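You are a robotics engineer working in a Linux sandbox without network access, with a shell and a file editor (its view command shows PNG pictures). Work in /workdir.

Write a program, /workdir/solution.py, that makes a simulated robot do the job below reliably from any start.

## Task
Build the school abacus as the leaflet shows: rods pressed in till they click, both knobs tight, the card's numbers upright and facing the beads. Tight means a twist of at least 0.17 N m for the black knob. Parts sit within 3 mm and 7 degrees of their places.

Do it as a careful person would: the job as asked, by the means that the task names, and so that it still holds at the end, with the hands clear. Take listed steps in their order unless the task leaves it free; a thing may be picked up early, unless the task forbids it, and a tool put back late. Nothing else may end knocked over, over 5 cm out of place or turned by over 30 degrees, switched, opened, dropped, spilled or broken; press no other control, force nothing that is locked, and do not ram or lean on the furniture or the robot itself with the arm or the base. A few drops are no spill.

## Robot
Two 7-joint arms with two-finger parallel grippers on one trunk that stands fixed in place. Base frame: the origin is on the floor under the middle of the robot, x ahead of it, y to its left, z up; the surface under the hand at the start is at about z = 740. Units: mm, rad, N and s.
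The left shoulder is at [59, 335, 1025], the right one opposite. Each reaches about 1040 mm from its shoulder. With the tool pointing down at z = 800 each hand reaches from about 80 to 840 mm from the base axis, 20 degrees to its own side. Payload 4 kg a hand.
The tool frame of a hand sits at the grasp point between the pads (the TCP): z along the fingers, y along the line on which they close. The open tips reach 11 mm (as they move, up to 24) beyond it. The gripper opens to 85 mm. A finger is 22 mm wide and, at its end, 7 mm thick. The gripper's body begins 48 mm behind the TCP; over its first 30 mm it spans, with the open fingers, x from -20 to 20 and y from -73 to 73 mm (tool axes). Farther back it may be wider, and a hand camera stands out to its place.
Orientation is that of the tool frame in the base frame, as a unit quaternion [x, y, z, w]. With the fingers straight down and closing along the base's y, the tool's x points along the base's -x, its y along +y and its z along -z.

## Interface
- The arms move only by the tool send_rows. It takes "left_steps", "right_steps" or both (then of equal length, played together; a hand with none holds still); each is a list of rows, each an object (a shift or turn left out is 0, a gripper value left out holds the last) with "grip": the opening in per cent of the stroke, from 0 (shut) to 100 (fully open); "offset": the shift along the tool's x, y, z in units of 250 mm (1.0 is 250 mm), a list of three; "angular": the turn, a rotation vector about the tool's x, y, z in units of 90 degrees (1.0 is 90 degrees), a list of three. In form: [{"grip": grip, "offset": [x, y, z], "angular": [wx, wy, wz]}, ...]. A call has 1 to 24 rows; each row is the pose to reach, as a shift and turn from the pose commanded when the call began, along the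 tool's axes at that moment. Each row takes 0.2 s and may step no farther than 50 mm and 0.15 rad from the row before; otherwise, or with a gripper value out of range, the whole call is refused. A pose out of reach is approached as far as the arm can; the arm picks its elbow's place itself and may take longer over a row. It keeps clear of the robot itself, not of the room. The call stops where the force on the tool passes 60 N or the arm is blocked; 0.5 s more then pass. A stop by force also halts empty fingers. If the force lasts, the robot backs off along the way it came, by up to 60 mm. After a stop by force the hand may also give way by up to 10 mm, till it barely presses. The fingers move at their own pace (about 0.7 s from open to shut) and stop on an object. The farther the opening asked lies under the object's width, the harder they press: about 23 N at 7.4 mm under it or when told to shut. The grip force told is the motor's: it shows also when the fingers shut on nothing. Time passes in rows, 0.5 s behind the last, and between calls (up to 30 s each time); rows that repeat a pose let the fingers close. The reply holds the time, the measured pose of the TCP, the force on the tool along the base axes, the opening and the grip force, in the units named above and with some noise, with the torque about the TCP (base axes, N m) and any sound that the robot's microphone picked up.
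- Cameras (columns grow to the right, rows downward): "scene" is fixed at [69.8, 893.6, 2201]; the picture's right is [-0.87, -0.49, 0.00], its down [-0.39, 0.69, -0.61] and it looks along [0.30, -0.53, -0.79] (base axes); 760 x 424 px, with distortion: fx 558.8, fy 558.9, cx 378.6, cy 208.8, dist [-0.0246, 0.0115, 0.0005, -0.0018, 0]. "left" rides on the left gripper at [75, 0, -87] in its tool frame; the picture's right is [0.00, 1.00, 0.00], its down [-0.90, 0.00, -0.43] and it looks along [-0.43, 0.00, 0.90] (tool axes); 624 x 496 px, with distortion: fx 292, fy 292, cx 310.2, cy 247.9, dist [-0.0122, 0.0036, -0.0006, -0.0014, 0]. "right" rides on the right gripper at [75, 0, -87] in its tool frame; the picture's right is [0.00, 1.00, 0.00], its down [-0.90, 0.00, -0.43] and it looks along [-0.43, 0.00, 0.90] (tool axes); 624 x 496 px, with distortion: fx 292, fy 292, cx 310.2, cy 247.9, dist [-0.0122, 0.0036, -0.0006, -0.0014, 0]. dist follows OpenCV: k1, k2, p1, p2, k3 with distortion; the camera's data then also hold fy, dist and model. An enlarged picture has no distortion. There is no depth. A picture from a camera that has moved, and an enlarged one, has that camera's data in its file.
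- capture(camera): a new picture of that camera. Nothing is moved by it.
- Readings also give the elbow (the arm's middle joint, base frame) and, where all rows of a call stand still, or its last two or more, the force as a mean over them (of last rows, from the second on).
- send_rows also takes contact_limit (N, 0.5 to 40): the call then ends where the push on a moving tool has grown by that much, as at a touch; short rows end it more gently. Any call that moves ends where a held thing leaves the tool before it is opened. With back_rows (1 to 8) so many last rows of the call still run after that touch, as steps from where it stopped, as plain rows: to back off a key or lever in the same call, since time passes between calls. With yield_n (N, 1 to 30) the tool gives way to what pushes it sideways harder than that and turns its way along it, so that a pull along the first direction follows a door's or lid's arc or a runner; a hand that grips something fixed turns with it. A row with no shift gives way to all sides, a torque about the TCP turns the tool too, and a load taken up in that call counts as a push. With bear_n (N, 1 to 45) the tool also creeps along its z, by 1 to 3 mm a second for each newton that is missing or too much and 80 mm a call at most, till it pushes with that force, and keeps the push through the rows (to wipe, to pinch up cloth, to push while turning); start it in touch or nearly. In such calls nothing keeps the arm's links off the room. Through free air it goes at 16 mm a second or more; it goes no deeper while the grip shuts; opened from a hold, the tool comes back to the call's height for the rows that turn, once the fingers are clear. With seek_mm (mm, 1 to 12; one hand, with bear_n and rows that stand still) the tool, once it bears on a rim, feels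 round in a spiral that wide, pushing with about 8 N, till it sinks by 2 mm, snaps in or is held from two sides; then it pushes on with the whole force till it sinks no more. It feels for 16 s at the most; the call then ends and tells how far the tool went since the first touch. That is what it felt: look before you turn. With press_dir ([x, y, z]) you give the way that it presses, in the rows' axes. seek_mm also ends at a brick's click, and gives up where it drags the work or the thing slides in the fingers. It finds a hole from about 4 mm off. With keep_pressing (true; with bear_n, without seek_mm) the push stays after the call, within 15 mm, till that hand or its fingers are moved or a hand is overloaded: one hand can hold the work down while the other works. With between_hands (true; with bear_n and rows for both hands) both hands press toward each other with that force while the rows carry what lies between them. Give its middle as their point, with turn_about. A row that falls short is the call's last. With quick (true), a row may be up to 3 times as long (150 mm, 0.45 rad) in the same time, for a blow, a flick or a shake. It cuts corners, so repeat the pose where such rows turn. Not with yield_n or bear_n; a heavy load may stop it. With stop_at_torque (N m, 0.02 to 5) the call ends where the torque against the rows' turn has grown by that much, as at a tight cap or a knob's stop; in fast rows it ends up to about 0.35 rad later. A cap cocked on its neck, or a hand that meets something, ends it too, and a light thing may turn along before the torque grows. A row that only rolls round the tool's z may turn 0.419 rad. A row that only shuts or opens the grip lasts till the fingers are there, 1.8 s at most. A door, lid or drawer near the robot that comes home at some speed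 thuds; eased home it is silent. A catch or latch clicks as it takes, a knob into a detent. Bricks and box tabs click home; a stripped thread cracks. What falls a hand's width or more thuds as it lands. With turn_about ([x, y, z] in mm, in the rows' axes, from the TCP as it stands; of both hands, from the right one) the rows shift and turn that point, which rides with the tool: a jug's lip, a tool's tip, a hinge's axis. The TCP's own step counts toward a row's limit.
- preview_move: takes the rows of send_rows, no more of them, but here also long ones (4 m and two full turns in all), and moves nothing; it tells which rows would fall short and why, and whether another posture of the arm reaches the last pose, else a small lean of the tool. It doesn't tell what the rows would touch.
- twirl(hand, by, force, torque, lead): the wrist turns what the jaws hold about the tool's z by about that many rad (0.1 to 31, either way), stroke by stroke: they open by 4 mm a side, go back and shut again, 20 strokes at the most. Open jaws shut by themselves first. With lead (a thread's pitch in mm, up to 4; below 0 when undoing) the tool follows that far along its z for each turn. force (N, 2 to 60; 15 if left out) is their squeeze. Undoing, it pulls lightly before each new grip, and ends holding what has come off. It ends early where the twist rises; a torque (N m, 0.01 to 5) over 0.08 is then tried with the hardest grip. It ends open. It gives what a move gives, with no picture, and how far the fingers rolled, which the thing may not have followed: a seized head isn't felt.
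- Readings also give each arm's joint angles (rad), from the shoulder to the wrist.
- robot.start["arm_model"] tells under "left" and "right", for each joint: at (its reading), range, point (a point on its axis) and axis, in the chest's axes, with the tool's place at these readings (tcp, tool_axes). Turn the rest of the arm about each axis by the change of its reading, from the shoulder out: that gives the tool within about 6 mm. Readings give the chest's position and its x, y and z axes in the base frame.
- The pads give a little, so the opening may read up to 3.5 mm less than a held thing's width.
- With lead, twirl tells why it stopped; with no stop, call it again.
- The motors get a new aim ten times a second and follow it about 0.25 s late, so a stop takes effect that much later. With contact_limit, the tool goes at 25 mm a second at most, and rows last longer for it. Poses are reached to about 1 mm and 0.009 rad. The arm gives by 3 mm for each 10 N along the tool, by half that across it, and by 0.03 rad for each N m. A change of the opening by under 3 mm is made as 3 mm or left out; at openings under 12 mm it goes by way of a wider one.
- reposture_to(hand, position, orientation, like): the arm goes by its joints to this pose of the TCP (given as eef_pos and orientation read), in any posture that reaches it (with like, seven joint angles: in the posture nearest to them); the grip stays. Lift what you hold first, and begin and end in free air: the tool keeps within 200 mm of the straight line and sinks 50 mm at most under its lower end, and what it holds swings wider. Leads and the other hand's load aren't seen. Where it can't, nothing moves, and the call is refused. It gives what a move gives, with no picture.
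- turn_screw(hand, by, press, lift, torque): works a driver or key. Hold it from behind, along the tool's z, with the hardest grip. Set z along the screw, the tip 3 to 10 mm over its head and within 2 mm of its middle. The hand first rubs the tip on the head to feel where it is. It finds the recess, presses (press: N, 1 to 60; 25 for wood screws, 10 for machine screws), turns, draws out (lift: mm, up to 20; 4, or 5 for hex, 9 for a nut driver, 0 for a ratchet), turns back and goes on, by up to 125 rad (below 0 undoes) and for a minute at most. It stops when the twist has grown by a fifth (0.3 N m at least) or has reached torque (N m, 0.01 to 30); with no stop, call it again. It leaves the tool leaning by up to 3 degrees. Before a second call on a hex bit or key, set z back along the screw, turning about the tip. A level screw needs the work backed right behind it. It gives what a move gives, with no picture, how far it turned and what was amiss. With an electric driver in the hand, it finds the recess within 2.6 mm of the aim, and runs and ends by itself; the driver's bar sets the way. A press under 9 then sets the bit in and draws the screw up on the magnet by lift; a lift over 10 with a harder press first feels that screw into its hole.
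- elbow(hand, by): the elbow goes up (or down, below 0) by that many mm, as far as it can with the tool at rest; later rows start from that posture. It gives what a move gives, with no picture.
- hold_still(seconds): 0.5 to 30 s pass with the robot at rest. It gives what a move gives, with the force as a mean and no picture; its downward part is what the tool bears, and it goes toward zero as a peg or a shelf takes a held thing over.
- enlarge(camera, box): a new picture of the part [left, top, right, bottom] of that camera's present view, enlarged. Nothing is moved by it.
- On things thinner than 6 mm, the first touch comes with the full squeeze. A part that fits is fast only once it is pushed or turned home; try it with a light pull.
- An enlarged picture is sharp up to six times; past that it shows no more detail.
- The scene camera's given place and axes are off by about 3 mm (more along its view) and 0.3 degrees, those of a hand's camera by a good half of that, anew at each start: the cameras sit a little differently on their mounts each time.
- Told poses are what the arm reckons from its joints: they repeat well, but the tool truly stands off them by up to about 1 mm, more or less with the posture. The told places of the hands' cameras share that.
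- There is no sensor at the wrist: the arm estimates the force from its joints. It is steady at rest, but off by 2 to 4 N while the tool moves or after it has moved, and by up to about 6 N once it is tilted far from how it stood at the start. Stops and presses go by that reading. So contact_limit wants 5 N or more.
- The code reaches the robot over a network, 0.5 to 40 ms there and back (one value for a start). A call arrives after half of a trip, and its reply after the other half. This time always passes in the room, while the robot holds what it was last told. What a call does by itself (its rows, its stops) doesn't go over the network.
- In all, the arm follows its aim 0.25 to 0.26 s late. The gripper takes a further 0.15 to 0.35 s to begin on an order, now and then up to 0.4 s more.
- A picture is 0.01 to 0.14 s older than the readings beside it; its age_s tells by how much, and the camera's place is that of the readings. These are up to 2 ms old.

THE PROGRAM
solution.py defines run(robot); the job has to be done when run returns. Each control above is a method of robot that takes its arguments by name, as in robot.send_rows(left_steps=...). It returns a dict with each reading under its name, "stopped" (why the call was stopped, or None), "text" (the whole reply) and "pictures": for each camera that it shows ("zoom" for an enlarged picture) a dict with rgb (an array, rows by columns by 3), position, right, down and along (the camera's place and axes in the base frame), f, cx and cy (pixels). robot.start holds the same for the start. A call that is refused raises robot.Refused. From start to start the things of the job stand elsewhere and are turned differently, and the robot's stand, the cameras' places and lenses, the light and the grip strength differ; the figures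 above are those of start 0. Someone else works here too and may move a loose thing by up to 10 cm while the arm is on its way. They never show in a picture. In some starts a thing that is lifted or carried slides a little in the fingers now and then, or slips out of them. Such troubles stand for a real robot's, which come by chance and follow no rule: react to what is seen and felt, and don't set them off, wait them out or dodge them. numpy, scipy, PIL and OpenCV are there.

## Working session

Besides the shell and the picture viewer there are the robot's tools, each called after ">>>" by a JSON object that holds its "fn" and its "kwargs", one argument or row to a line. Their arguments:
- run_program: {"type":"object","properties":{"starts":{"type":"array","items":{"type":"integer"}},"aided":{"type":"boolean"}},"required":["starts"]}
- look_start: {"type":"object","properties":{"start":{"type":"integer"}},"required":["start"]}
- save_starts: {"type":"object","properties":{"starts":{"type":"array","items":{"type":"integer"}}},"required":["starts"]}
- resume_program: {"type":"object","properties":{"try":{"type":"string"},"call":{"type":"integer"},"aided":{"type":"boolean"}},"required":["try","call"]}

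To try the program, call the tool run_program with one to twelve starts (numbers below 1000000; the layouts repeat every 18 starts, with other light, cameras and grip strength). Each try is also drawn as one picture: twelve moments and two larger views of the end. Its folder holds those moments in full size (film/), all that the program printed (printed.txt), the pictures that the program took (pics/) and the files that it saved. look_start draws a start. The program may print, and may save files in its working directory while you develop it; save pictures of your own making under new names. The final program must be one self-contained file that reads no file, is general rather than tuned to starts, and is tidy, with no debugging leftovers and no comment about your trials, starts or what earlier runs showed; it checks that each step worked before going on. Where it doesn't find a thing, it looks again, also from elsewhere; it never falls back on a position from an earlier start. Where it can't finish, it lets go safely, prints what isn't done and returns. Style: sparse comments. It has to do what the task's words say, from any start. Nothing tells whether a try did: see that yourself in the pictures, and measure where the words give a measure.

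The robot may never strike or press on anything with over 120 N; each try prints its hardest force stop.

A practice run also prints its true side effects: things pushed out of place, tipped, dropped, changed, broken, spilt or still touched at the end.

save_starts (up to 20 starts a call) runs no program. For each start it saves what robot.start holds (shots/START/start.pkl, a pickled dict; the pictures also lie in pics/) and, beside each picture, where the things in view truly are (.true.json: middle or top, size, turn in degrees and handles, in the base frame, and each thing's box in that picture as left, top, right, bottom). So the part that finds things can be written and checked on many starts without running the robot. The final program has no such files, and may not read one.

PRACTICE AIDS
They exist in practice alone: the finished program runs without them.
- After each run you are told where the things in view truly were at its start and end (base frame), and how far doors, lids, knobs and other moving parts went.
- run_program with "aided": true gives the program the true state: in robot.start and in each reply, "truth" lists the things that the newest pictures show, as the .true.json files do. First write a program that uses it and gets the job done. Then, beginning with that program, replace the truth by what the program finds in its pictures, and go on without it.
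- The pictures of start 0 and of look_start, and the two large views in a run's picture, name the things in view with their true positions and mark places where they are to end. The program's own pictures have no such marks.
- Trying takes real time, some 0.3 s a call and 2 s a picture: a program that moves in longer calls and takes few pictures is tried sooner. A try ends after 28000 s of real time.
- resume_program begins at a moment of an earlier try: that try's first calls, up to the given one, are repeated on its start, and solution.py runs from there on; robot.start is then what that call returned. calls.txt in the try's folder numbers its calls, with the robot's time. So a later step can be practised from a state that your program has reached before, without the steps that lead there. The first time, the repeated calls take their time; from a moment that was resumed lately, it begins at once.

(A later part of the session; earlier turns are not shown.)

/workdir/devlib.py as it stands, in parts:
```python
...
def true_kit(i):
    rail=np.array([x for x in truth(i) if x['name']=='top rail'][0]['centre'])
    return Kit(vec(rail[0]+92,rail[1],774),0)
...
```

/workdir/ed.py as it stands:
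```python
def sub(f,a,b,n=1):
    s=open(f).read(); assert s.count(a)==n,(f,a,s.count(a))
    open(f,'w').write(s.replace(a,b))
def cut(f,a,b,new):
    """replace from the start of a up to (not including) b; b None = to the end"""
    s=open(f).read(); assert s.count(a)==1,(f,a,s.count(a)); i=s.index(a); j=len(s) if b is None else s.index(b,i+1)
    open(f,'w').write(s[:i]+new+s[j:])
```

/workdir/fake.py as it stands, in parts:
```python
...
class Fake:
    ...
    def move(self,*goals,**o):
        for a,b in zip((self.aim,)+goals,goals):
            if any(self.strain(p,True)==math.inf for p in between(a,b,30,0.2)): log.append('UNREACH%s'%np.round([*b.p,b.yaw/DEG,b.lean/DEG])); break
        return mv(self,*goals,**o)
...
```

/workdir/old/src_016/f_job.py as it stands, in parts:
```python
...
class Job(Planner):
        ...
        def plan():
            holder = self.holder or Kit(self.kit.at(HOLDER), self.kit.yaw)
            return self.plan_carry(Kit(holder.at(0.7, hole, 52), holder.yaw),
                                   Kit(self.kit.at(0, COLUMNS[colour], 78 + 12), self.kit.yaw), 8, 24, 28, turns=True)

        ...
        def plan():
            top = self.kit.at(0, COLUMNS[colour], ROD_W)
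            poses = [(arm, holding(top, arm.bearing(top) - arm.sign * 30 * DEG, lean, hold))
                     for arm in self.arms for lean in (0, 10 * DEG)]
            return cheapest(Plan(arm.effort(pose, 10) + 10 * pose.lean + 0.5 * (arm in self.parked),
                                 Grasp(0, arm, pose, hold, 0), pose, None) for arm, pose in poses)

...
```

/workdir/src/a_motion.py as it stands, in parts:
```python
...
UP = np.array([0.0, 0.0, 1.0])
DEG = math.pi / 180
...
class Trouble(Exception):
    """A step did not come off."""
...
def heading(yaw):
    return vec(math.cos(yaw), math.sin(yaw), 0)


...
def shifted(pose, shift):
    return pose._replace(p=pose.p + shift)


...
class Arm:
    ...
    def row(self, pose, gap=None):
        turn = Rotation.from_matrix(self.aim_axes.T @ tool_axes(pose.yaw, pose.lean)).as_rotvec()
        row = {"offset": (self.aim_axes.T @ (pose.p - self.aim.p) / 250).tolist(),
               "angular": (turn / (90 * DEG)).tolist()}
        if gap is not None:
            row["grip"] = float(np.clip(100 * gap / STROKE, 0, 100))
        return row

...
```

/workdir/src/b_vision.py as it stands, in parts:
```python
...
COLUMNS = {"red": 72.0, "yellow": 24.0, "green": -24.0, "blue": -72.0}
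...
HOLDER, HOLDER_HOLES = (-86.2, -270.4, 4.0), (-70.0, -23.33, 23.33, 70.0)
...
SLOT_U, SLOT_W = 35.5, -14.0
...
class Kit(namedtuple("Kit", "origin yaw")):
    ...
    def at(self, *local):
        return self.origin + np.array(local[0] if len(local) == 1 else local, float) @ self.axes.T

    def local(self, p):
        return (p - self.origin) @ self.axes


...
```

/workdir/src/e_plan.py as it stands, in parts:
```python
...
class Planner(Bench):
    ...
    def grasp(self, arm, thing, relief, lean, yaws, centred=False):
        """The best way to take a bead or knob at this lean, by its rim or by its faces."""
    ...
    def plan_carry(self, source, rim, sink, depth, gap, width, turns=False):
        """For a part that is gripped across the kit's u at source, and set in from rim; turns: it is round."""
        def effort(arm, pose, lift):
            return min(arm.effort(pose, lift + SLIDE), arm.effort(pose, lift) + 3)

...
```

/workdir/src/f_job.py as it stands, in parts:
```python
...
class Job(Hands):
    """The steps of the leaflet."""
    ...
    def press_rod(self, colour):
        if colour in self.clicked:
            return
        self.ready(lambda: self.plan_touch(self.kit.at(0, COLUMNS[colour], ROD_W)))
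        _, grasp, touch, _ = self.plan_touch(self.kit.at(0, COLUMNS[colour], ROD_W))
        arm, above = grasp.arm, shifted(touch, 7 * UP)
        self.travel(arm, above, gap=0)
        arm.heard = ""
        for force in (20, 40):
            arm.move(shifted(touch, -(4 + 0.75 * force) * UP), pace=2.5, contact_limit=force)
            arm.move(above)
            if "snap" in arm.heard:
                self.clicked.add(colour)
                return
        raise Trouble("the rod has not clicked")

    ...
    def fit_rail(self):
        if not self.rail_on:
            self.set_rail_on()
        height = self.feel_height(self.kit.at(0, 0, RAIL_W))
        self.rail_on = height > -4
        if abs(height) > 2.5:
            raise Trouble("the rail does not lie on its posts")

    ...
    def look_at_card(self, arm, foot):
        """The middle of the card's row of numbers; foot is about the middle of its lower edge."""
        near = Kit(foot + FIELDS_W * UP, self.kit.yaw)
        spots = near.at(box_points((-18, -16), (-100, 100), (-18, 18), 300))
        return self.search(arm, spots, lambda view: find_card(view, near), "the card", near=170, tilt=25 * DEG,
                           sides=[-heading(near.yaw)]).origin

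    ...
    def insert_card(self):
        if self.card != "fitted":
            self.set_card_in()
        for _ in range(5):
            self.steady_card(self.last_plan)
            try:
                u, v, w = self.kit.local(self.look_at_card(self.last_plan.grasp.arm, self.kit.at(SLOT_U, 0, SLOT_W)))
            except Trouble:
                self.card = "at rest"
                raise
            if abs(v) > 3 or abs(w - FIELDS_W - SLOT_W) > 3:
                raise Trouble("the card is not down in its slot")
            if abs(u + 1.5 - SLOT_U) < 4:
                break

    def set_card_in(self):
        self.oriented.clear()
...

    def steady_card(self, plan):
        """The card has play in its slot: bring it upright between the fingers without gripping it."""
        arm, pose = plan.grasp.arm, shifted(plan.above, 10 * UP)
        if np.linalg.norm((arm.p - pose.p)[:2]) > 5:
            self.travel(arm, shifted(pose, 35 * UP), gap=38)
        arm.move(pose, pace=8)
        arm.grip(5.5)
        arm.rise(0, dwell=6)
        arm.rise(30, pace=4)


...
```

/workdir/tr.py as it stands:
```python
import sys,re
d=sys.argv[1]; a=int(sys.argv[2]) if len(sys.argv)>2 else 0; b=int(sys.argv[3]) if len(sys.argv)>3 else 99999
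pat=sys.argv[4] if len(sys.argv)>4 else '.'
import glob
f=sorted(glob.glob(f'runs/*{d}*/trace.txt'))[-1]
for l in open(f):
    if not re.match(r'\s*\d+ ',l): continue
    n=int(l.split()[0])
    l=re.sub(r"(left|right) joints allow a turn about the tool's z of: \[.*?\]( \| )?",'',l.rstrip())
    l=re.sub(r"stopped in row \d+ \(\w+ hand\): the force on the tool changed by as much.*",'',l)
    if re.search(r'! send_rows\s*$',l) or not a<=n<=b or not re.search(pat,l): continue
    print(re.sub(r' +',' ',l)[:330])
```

View /workdir/tmp/a.png

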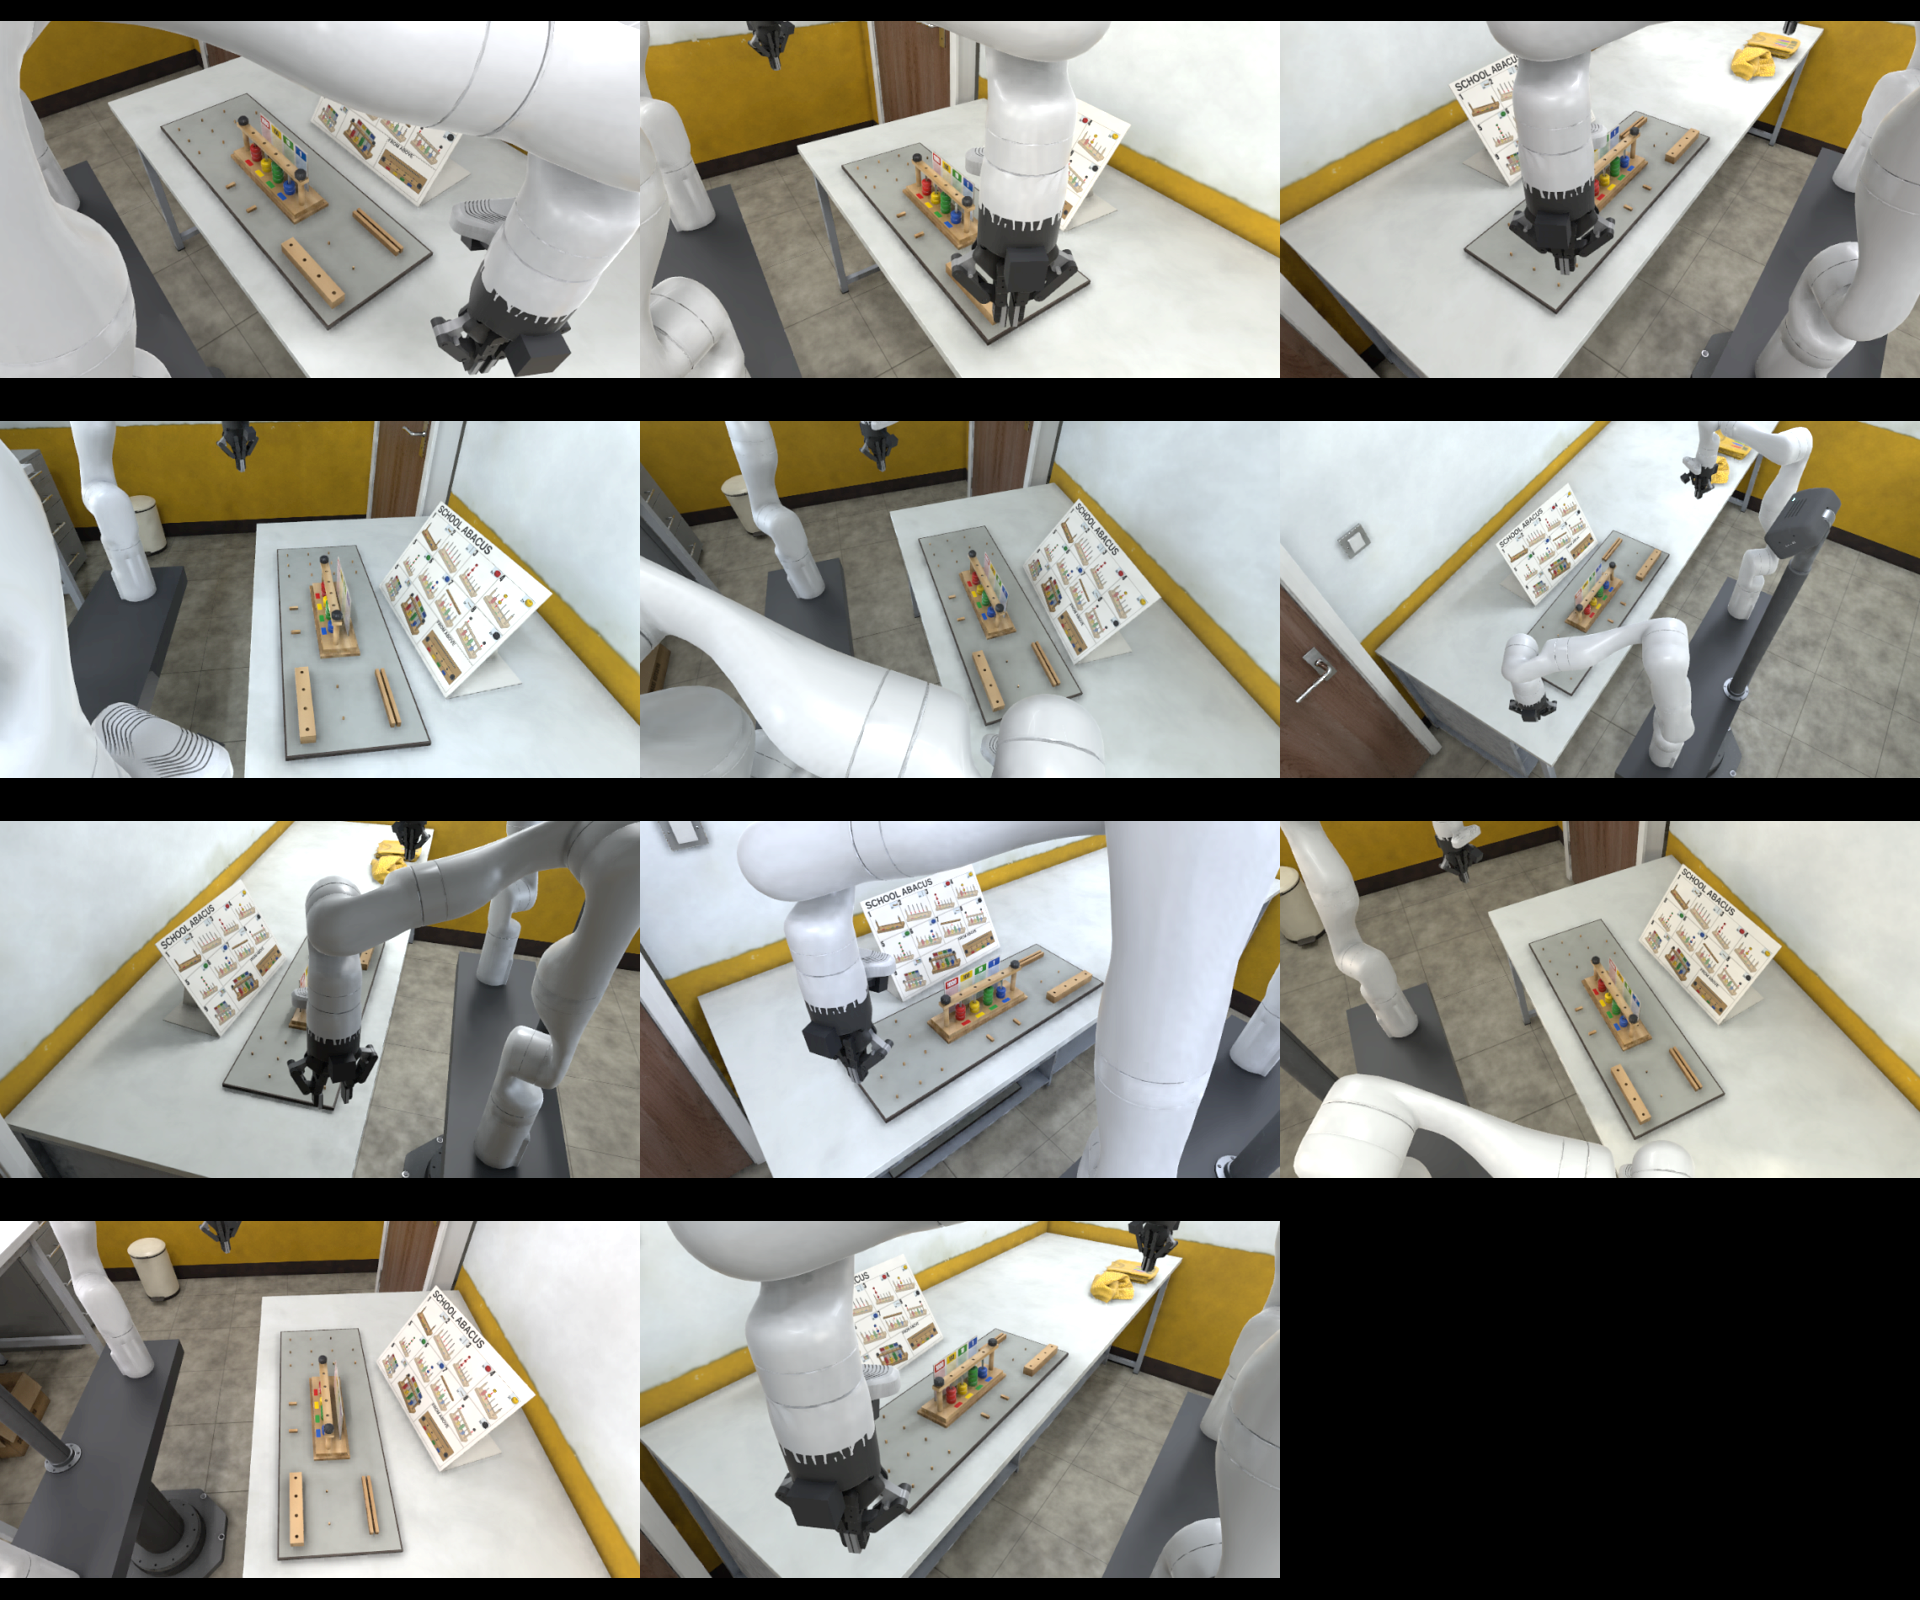

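```bash
cd /workdir && python - <<'E'
from ed import *
f='src/f_job.py'
sub(f,"""        for force in (20, 40):
            arm.move(shifted(touch, -(4 + 0.75 * force) * UP), pace=2.5, contact_limit=force)
""","""        # The arm gives like a spring; the last push is harder than a contact limit can be set.
        for force, limit in ((20, {"contact_limit": 20}), (40, {"contact_limit": 40}), (56, {})):
            arm.move(shifted(touch, -(4 + 0.75 * force) * UP), pace=2.5, **limit)
""")
sub(f,"""        if abs(height) > 2.5:
            raise Trouble("the rail does""","""        if not -4 < height < 2.5:
            raise Trouble("the rail does""")
sub(f,"""        if abs(height) > 2.5:
            raise Trouble("the knob is""","""        if not -4 < height < 2.5:
            raise Trouble("the knob is""")
sub(f,"""        for _ in range(5):
            self.steady_card(self.last_plan)
            try:
                u, v, w = self.kit.local(self.look_at_card(self.last_plan.grasp.arm, self.kit.at(SLOT_U, 0, SLOT_W)))
""","""        arm, pose = self.last_plan.grasp.arm, shifted(self.last_plan.above, 10 * UP)
        for _ in range(8):
            self.steady_card(arm, pose)
            try:
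                u, v, w = self.kit.local(self.look_at_card(arm, self.kit.at(SLOT_U, 0, SLOT_W)))
""")
sub(f,"""            if abs(u + 1.5 - SLOT_U) < 4:
                break
""","""            if abs(u + 1.5 - SLOT_U) < 4:
                break
            pose = shifted(pose, math.copysign(0.5, SLOT_U - u) * heading(self.kit.yaw))
""")
sub(f,"""    def steady_card(self, plan):""","""    def steady_card(self, arm, pose):""")
sub(f,"""        arm, pose = plan.grasp.arm, shifted(plan.above, 10 * UP)
        if np.linalg.norm((arm.p""","""        if np.linalg.norm((arm.p""")
E
cat > t_via.py <<'E'
from fake import *
for i in (2,17,0,13,5,1,3,11,4,6,16,14):
    job=Job(Fake(i)); job.kit=kit=true_kit(i); out=[]
    for k,colour in enumerate(COLUMNS):
        job.spare_rods=HOLDER_HOLES[:4-k]; hole=job.spare_rods[-1]; holder=Kit(kit.at(HOLDER),0); row=[]
        for arms in ((job.left,),(job.right,)):
            job.arms=arms
            try: plan=job.plan_carry(Kit(holder.at(0.7, hole, 32), holder.yaw),Kit(kit.at(0, COLUMNS[colour], 58), kit.yaw), 13, 0, 26, 6, turns=True)
            except Trouble: row.append('-'); continue
            via = plan.above._replace(p=kit.at(45, -150, plan.above.p[2] - kit.origin[2] + 12))
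            row.append('%s%.1f/l%d/via%.1f'%(arms[0].side[0],plan.cost,round(plan.above.lean/DEG),plan.grasp.arm.effort(via,70)))
        out.append(' '.join(row)); job.rods.add(colour)
    print(i,kit.origin[:2],' | '.join(out))
E
python t_via.py; grep -h -B3 -A9 "has not clicked" runs/023_start81/printed.txt | head -3; python tr.py 023_start81 80 130 'attempt|snap|orient'
```

```text
2 [502.  90.] l0.0/l0/via0.0 r0.5/l0/via0.0 | l0.0/l0/via0.0 r0.0/l0/via0.0 | l0.0/l0/via0.0 r0.0/l0/via0.0 | l0.7/l10/via0.0 r0.0/l0/via0.0
17 [502. -10.] l0.1/l0/viainf r0.0/l0/via0.0 | l0.7/l10/via0.5 r0.0/l0/via0.0 | l1.3/l20/via0.0 r0.0/l0/via0.0 | l2.2/l20/via0.0 r0.0/l0/via0.0
0 [552. -60.] l1.5/l10/viainf r0.0/l0/via0.0 | l2.0/l20/viainf r0.0/l0/via0.0 | l2.7/l30/viainf r0.0/l0/via0.0 | - r0.0/l0/via0.0
13 [552. -10.] l0.7/l10/viainf r0.0/l0/via0.0 | l1.3/l20/via0.6 r0.0/l0/via0.0 | l1.9/l20/via0.6 r0.0/l0/via0.0 | - r0.0/l0/via0.0
5 [552. 140.] l0.0/l0/via0.0 r1.4/l20/via0.0 | l0.0/l0/via0.0 r0.7/l10/via0.0 | l0.0/l0/via0.0 r0.6/l0/via0.0 | l0.7/l0/via0.0 r0.0/l0/via0.0
1 [602. -60.] l2.1/l20/viainf r0.0/l0/via0.0 | l2.5/l30/viainf r0.0/l0/via0.0 | l3.1/l40/viainf r0.0/l0/via0.0 | - r0.0/l0/via0.0
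3 [602. -10.] l1.3/l10/viainf r0.7/l10/via0.0 | l1.8/l20/viainf r0.0/l0/via0.0 | l2.5/l30/via1.3 r0.0/l0/via0.0 | - r0.0/l0/via0.0
11 [602.  40.] l0.5/l0/viainf r0.8/l10/via0.0 | l1.0/l10/viainf r0.7/l10/via0.0 | l1.4/l20/via0.8 r0.0/l0/via0.0 | l2.5/l20/via0.8 r0.0/l0/via0.0
4 [602.  90.] l0.0/l0/viainf r1.4/l20/via0.0 | l0.7/l10/via1.2 r0.8/l10/via0.0 | l1.2/l10/via1.2 r0.7/l10/via0.0 | l1.6/l20/via0.3 r0.0/l0/via0.2
6 [602. 140.] l0.0/l0/viainf r1.7/l20/via0.0 | l0.0/l0/viainf r1.4/l20/via0.0 | l0.7/l10/via0.5 r0.8/l10/via0.0 | l1.1/l10/via0.5 r0.7/l10/via0.1
16 [652. -60.] l2.7/l30/viainf r0.7/l10/via0.0 | l3.2/l40/viainf r0.6/l0/via0.4 | l4.2/l40/viainf r0.0/l0/via0.4 | - r0.0/l0/via0.4
14 [652.  90.] l0.7/l10/viainf r1.9/l20/via0.0 | l1.2/l10/viainf r1.4/l20/via0.0 | l1.7/l20/viainf r1.2/l10/via0.1 | l2.7/l20/viainf r0.7/l10/via0.3
pressing in the green column's rod: the rod has not clicked
real 3494 sim 1454.7 calls 561
 89 177 attempt pressing in the blue column's rod . blue
 91 181 orient = right [552.93 -61.12 774.16] 0.06
 93 185 ! send_rows heard: snap | 
 94 186 attempt pressing in the green column's rod . green
 101 199 orient = right [553.49 -61.16 774.16] 0.05
 103 204 ! send_rows heard: snap | 
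 104 205 attempt pressing in the yellow column's rod . yellow
 106 209 ! send_rows heard: snap | 
 107 210 attempt pressing in the red column's rod . red
 109 214 ! send_rows heard: snap | 
 110 215 attempt threading red bead 1 . red 1
 129 255 orient = left [552.91 -60.02 774.35] -0.05
```

```bash
cd /workdir; wc -l src/*.py; cat src/e_plan.py
```

```text
  237 src/a_motion.py
  184 src/b_vision.py
  106 src/b_vision2.py
  127 src/b_vision3.py
   68 src/b_vision4.py
   65 src/c_room.py
  282 src/d_bench.py
  193 src/e_plan.py
  460 src/f_job.py
 1722 total


# hold: where the part lies in the tool's frame; gap: the opening with which the fingers come.
Grasp = namedtuple("Grasp", "cost arm pose hold gap width")
# above: the pose at which the part meets the rim of its seat; sink: how far the hand goes down from there.
Plan = namedtuple("Plan", "cost grasp above sink")
LEANS = [angle * DEG for angle in (0, 10, -10, 20, -20, 30, 40, -28, -35, 50)]
ROD_LEANS = np.arange(-35, 66, 5) * DEG
# The tilts (degrees) at which a part rests, from how far off it falls there, and what work is then left.
RESTS = {KNOB: ((0, 28, 0), (90, 18, 7), (180, 28, 14)), BEAD: ((0, 54, 0), (90, 8, 7), (180, 54, 0))}
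# How far a long part may slide down in the fingers before it leaves them.
SLIDE = 40.0


def cheapest(options):
    return min((option for option in options if option and option.cost < math.inf),
               key=lambda option: option.cost, default=None)


class Planner(Bench):
    """Chooses the arm and the hand's poses."""

    def all_yaws(self):
        return self.kit.yaw + np.arange(-225, 226, 15) * DEG

    def grasp(self, arm, thing, relief, lean, yaws, centred=False):
        """The best way to take a bead or knob at this lean, by its rim or by its faces."""
        best = Grasp(math.inf, arm, None, None, None, None)
        for yaw in yaws:
            skew = abs(thing.axis @ heading(yaw + 90 * DEG))
            if 0.45 < skew < 0.95:
                continue
            width = round(2 * extent(thing.kind, skew))
            tip = tip_reach(width)
            effort = arm.effort(holding(thing.p, yaw, lean, vec(0, 0, tip - 6.5)), 80) + 4 * min(skew, 1 - skew)
            for across, margin in product([0] if centred else [0, -3, 3, -6, 6], (5, 3, 1)):
                cost, gap = effort + abs(across) / 4 + (5 - margin) ** 2 / 6, width + 5 + margin
                if cost < best.cost:
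                    pose = holding(thing.p, yaw, lean, vec(across, 0, tip - 6.5))
                    pose = shifted(pose, max(0, 0.7 - relief.room(pose, hand_points(width, gap), margin)) * UP)
                    hold = (thing.p - pose.p) @ tool_axes(yaw, lean)
                    cost += (hold[2] - tip + 6.5) / 1.5
                    if cost < best.cost and tip - hold[2] > 0.3 and abs(hold[0]) < 7.5:
                        best = Grasp(cost, arm, pose, hold, gap, width)
        return best

    def plan_bead(self, thing):
        """From where a bead lies flat straight on to its rod."""
        relief, ahead = self.relief(thing.p, thing), self.relief()
        tip = self.kit.at(0, COLUMNS[thing.kind], ROD_W + 7)
        drop = ROD_W + 7 - 14 * self.stacks[thing.kind] - 8.5
        plans = []
        for arm, lean in product(self.arms, LEANS[:7]):
            if plans and cheapest(plans).cost < abs(lean) / (20 * DEG):
                continue
            grasp = self.grasp(arm, thing, relief, lean, self.all_yaws())
            for yaw in self.all_yaws() if grasp.pose else ():
                above = holding(tip, yaw, lean, grasp.hold)
                cost = grasp.cost + arm.effort(above, 20) + abs(lean) / (20 * DEG) + abs(yaw - grasp.pose.yaw) / 8
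                if cost < math.inf:
                    sink = min(drop, ahead.room(above, hand_points(28, 36), 3) - 3)
                    if sink > 30:
                        plans.append(Plan(cost + (drop - sink) / 20 + 0.5 * (arm in self.parked), grasp, above, sink))
        return cheapest(plans)

    def plan_knob(self, thing, v):
        """From where a knob stands upright straight on to the post at v."""
        relief, plans = self.relief(thing.p, thing), []
        for arm in self.arms:
            grasp = self.grasp(arm, thing, relief, 0.0, self.all_yaws(), centred=True)
            if grasp.pose:
                top = self.kit.at(0, v, STUD_W + 9)
                above = holding(top, arm.bearing(top) + arm.sign * 20 * DEG, 0.0, grasp.hold)
                plans.append(Plan(grasp.cost + 2 * arm.effort(above, 13), grasp, above, 3.5))
        return cheapest(plans)

    def plan_relay(self, thing, onward):
        """To a free place on the tray, turned so that it lies flat there, or at least nearer to that."""
        relief, options = self.relief(thing.p, thing), []
        near = (vec(0, 12, -12, 24, -24, 36, -36)[:, None] * DEG + math.tau * vec(-1, 0, 1)).ravel()
        ways = [self.all_yaws()] if abs(thing.axis[2]) > LEVEL else [
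            wrap(math.atan2(thing.axis[1], thing.axis[0]) + quarter * 90 * DEG) + near for quarter in range(4)]
        for arm, lean, yaws in product(self.arms, LEANS, ways):
            grasp = self.grasp(arm, thing, relief, lean, yaws)
            for down, (rest, basin, work) in product(LEANS if grasp.pose else (), RESTS[shape_of(thing.kind)]):
                axis = tool_axes(0, down) @ (thing.axis @ tool_axes(grasp.pose.yaw, lean))
                topple = (math.acos(np.clip(axis[2], -1, 1)) / DEG - rest) / basin
                if abs(topple) < 1:
                    cost = grasp.cost + 4 * topple ** 2 + work + (abs(lean) + abs(down)) / (50 * DEG)
                    options.append((cost, grasp, down, axis, rest if work else 0))
        plans = []
        for cost, *option in sorted(options, key=lambda option: option[0])[:40]:
            if not plans or cost < cheapest(plans).cost - 1:
                plan = self.free_place(thing, *option, onward)
                plans += [plan._replace(cost=plan.cost + cost)] if plan else []
        return cheapest(plans)

    def free_place(self, thing, grasp, lean, axis, rest, onward):
        """Where to let go of a held thing at this lean, at which it has that axis while the hand faces along x."""
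        arm, relief = grasp.arm, self.relief(None, thing)
        spots = self.kit.at([(u, v, TRAY_W) for u in range(-100, 101, 10) for v in range(-350, 351, 10)])
        spots = spots[relief.height(spots, 32) < spots[:, 2] + 1]
        _, first = np.unique(np.round(self.kit.local(spots) / 40), axis=0, return_index=True)
        skin = hand_points(grasp.width, 42)
        options = []
        for spot, yaw in product(spots[first], self.all_yaws()[::2]):
            pose = holding(spot + (extent(thing.kind, axis[2]) + 1) * UP, yaw, lean, grasp.hold)
            cost = arm.effort(pose, 80) + np.linalg.norm(spot - self.kit.origin) / 300 + abs(yaw - grasp.pose.yaw) / 8
            options.append((cost, spot, pose))
        barred = set()
        for cost, spot, pose in sorted(options, key=lambda option: option[0]):
            lack = max(0, 0.7 - relief.room(pose, skin, 8)) if cost < math.inf and tuple(spot) not in barred else 99
            if lack < 5:
                facing = wrap(pose.yaw + math.atan2(axis[1], axis[0]))
                after = Thing(thing.kind, spot + extent(thing.kind, math.cos(rest * DEG)) * UP,
                              heading(facing) if rest == 90 else UP)
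                if rest != 90 and not onward(after):
                    barred.add(tuple(spot))
                elif rest != 90 or any(self.grasp(other, after, relief, 30 * DEG, facing + vec(-math.pi, math.pi)).cost < 4
                                       for other in self.arms):
                    return Plan(cost + lack / 3, grasp, shifted(pose, (lack + 20) * UP), 20)
        return None

    def rod_grasps(self, rod, turn, offsets):
        """Ways to take a lying rod, each with the lean that then tilts it up by turn on the camera's side."""
        relief, options = self.relief(rod.p), []
        for arm, way, turns, after, offset in product(self.arms, (rod.axis, -rod.axis), (-1, 0, 1), ROD_LEANS, offsets):
            yaw, slant = math.atan2(way[1], way[0]) + turns * math.tau, after - turn
            pose = holding(rod.p + offset * way, yaw, slant + math.asin(way[2]), vec(0, 0, tip_reach(0) - 8))
            effort = arm.effort(pose, 80) if -36 * DEG < pose.lean < 66 * DEG else math.inf
            for gap, margin in ((18, 3), (13, 1)) if effort < math.inf else ():
                lack = max(0, -relief.room(pose, hand_points(6, gap), margin))
                bite = 8 * math.cos(slant) + 11 * abs(math.sin(slant)) - lack * math.hypot(*way[:2])
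                if bite > 2.4:
                    hold = (rod.p - pose.p - lack * UP) @ tool_axes(yaw, pose.lean)
                    # The tips come down on the floor, so as to reach under the rod's middle.
                    options.append((Grasp(effort + 3 - margin + 6 / bite, arm,
                                          shifted(pose, max(0, lack - 1.2) * UP), hold, gap, 6), after))
        return options

    def plan_rod(self, rod, colour):
        """From where a rod lies flat straight into its hole: the hand leans over by a right angle on the way."""
        relief, middle, plans = self.relief(), self.kit.at(0, COLUMNS[colour], ROD_HALF), []
        for up in (1, -1) if rod.axis[2] == 0 else ():
            for (grasp, lean), yaw in product(self.rod_grasps(rod, up * 90 * DEG, up * vec(14, 26)), self.all_yaws()):
                above = holding(middle, yaw, lean, grasp.hold)
                cost = grasp.cost + grasp.arm.effort(above, 60) + abs(yaw - grasp.pose.yaw) / 8
                plans.append(Plan(cost, grasp, above, 13))
        return next((plan for plan in sorted(plans, key=lambda plan: plan.cost)
                     if plan.cost < 7 and relief.room(plan.above, hand_points(17), 6) > 19), None)

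    def plan_rod_relay(self, rod, colour):
        """To a free place on the tray from which a rod can be stood up."""
        options = self.rod_grasps(rod, 0, (0, 12, -12, 24, -24, 33, -33, 42, -42))
        if not options:
            return None
        grasp, lean = min(options, key=lambda option: option[0].cost + 4 * abs(option[1]) + abs(option[0].hold[0]) / 15)
        relief, plans = self.relief(), []
        for u, v, yaw in product(range(-105, 126, 15), range(-330, 331, 30), self.all_yaws()[::2]):
            after = Thing("rod", self.kit.at(u, v, TRAY_W + 3), heading(yaw))
            line = after.p + np.outer(np.linspace(-45, 45, 7), after.axis)
            if relief.height(line, 16).max() < after.p[2] < relief.height(line).min() + 4:
                above = holding(after.p + 20 * UP, yaw, lean, grasp.hold)
                plans.append((Plan(grasp.arm.effort(above, 60) + math.hypot(u, v) / 300, grasp, above, 20), after))
        return next((plan for plan, after in sorted(plans, key=lambda option: option[0].cost) if plan.cost < 7
                     and relief.room(plan.above, hand_points(6, 26), 6) > 12 and self.plan_rod(after, colour)), None)

    def plan_carry(self, source, rim, sink, depth, gap, width, turns=False):
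        """For a part that is gripped across the kit's u at source, and set in from rim; turns: it is round."""
        def effort(arm, pose, lift):
            return min(arm.effort(pose, lift + SLIDE), arm.effort(pose, lift) + 3)

        relief, hold, plans = self.relief(), vec(0, 0, depth), []
        for arm, side, lean in product(self.arms, (90 * DEG, -90 * DEG), LEANS[:7]):
            pose = holding(source.origin, source.yaw + side, lean, hold)
            cramped = relief.room(pose, hand_points(gap), 3) < 0
            grasp = Grasp(effort(arm, pose, 30) + abs(lean) / (15 * DEG) + 8 * cramped, arm, pose, hold, gap, width)
            for yaw in self.all_yaws() if turns else [rim.yaw + side]:
                above = holding(rim.origin, yaw, lean, hold)
                cost = grasp.cost + effort(arm, above, 15) + abs(yaw - pose.yaw) / 8
                if cost < math.inf and relief.room(above, hand_points(width + 11), 2) > sink + 2:
                    plans.append(Plan(cost, grasp, above, sink))
        if not plans:
            raise Trouble("neither arm reaches it")
        return cheapest(plans)

    def plan_touch(self, p):
        """To come down on a point with the shut fingers."""
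        hold = vec(0, 3.5, tip_reach(0))
        poses = [(arm, holding(p, arm.bearing(p) - arm.sign * 30 * DEG, lean, hold))
                 for arm in self.arms for lean in (0, 10 * DEG)]
        return cheapest(Plan(arm.effort(pose, 20) + 10 * pose.lean + 0.5 * (arm in self.parked),
                             Grasp(0, arm, pose, hold, 0, 0), pose, 0) for arm, pose in poses)
```

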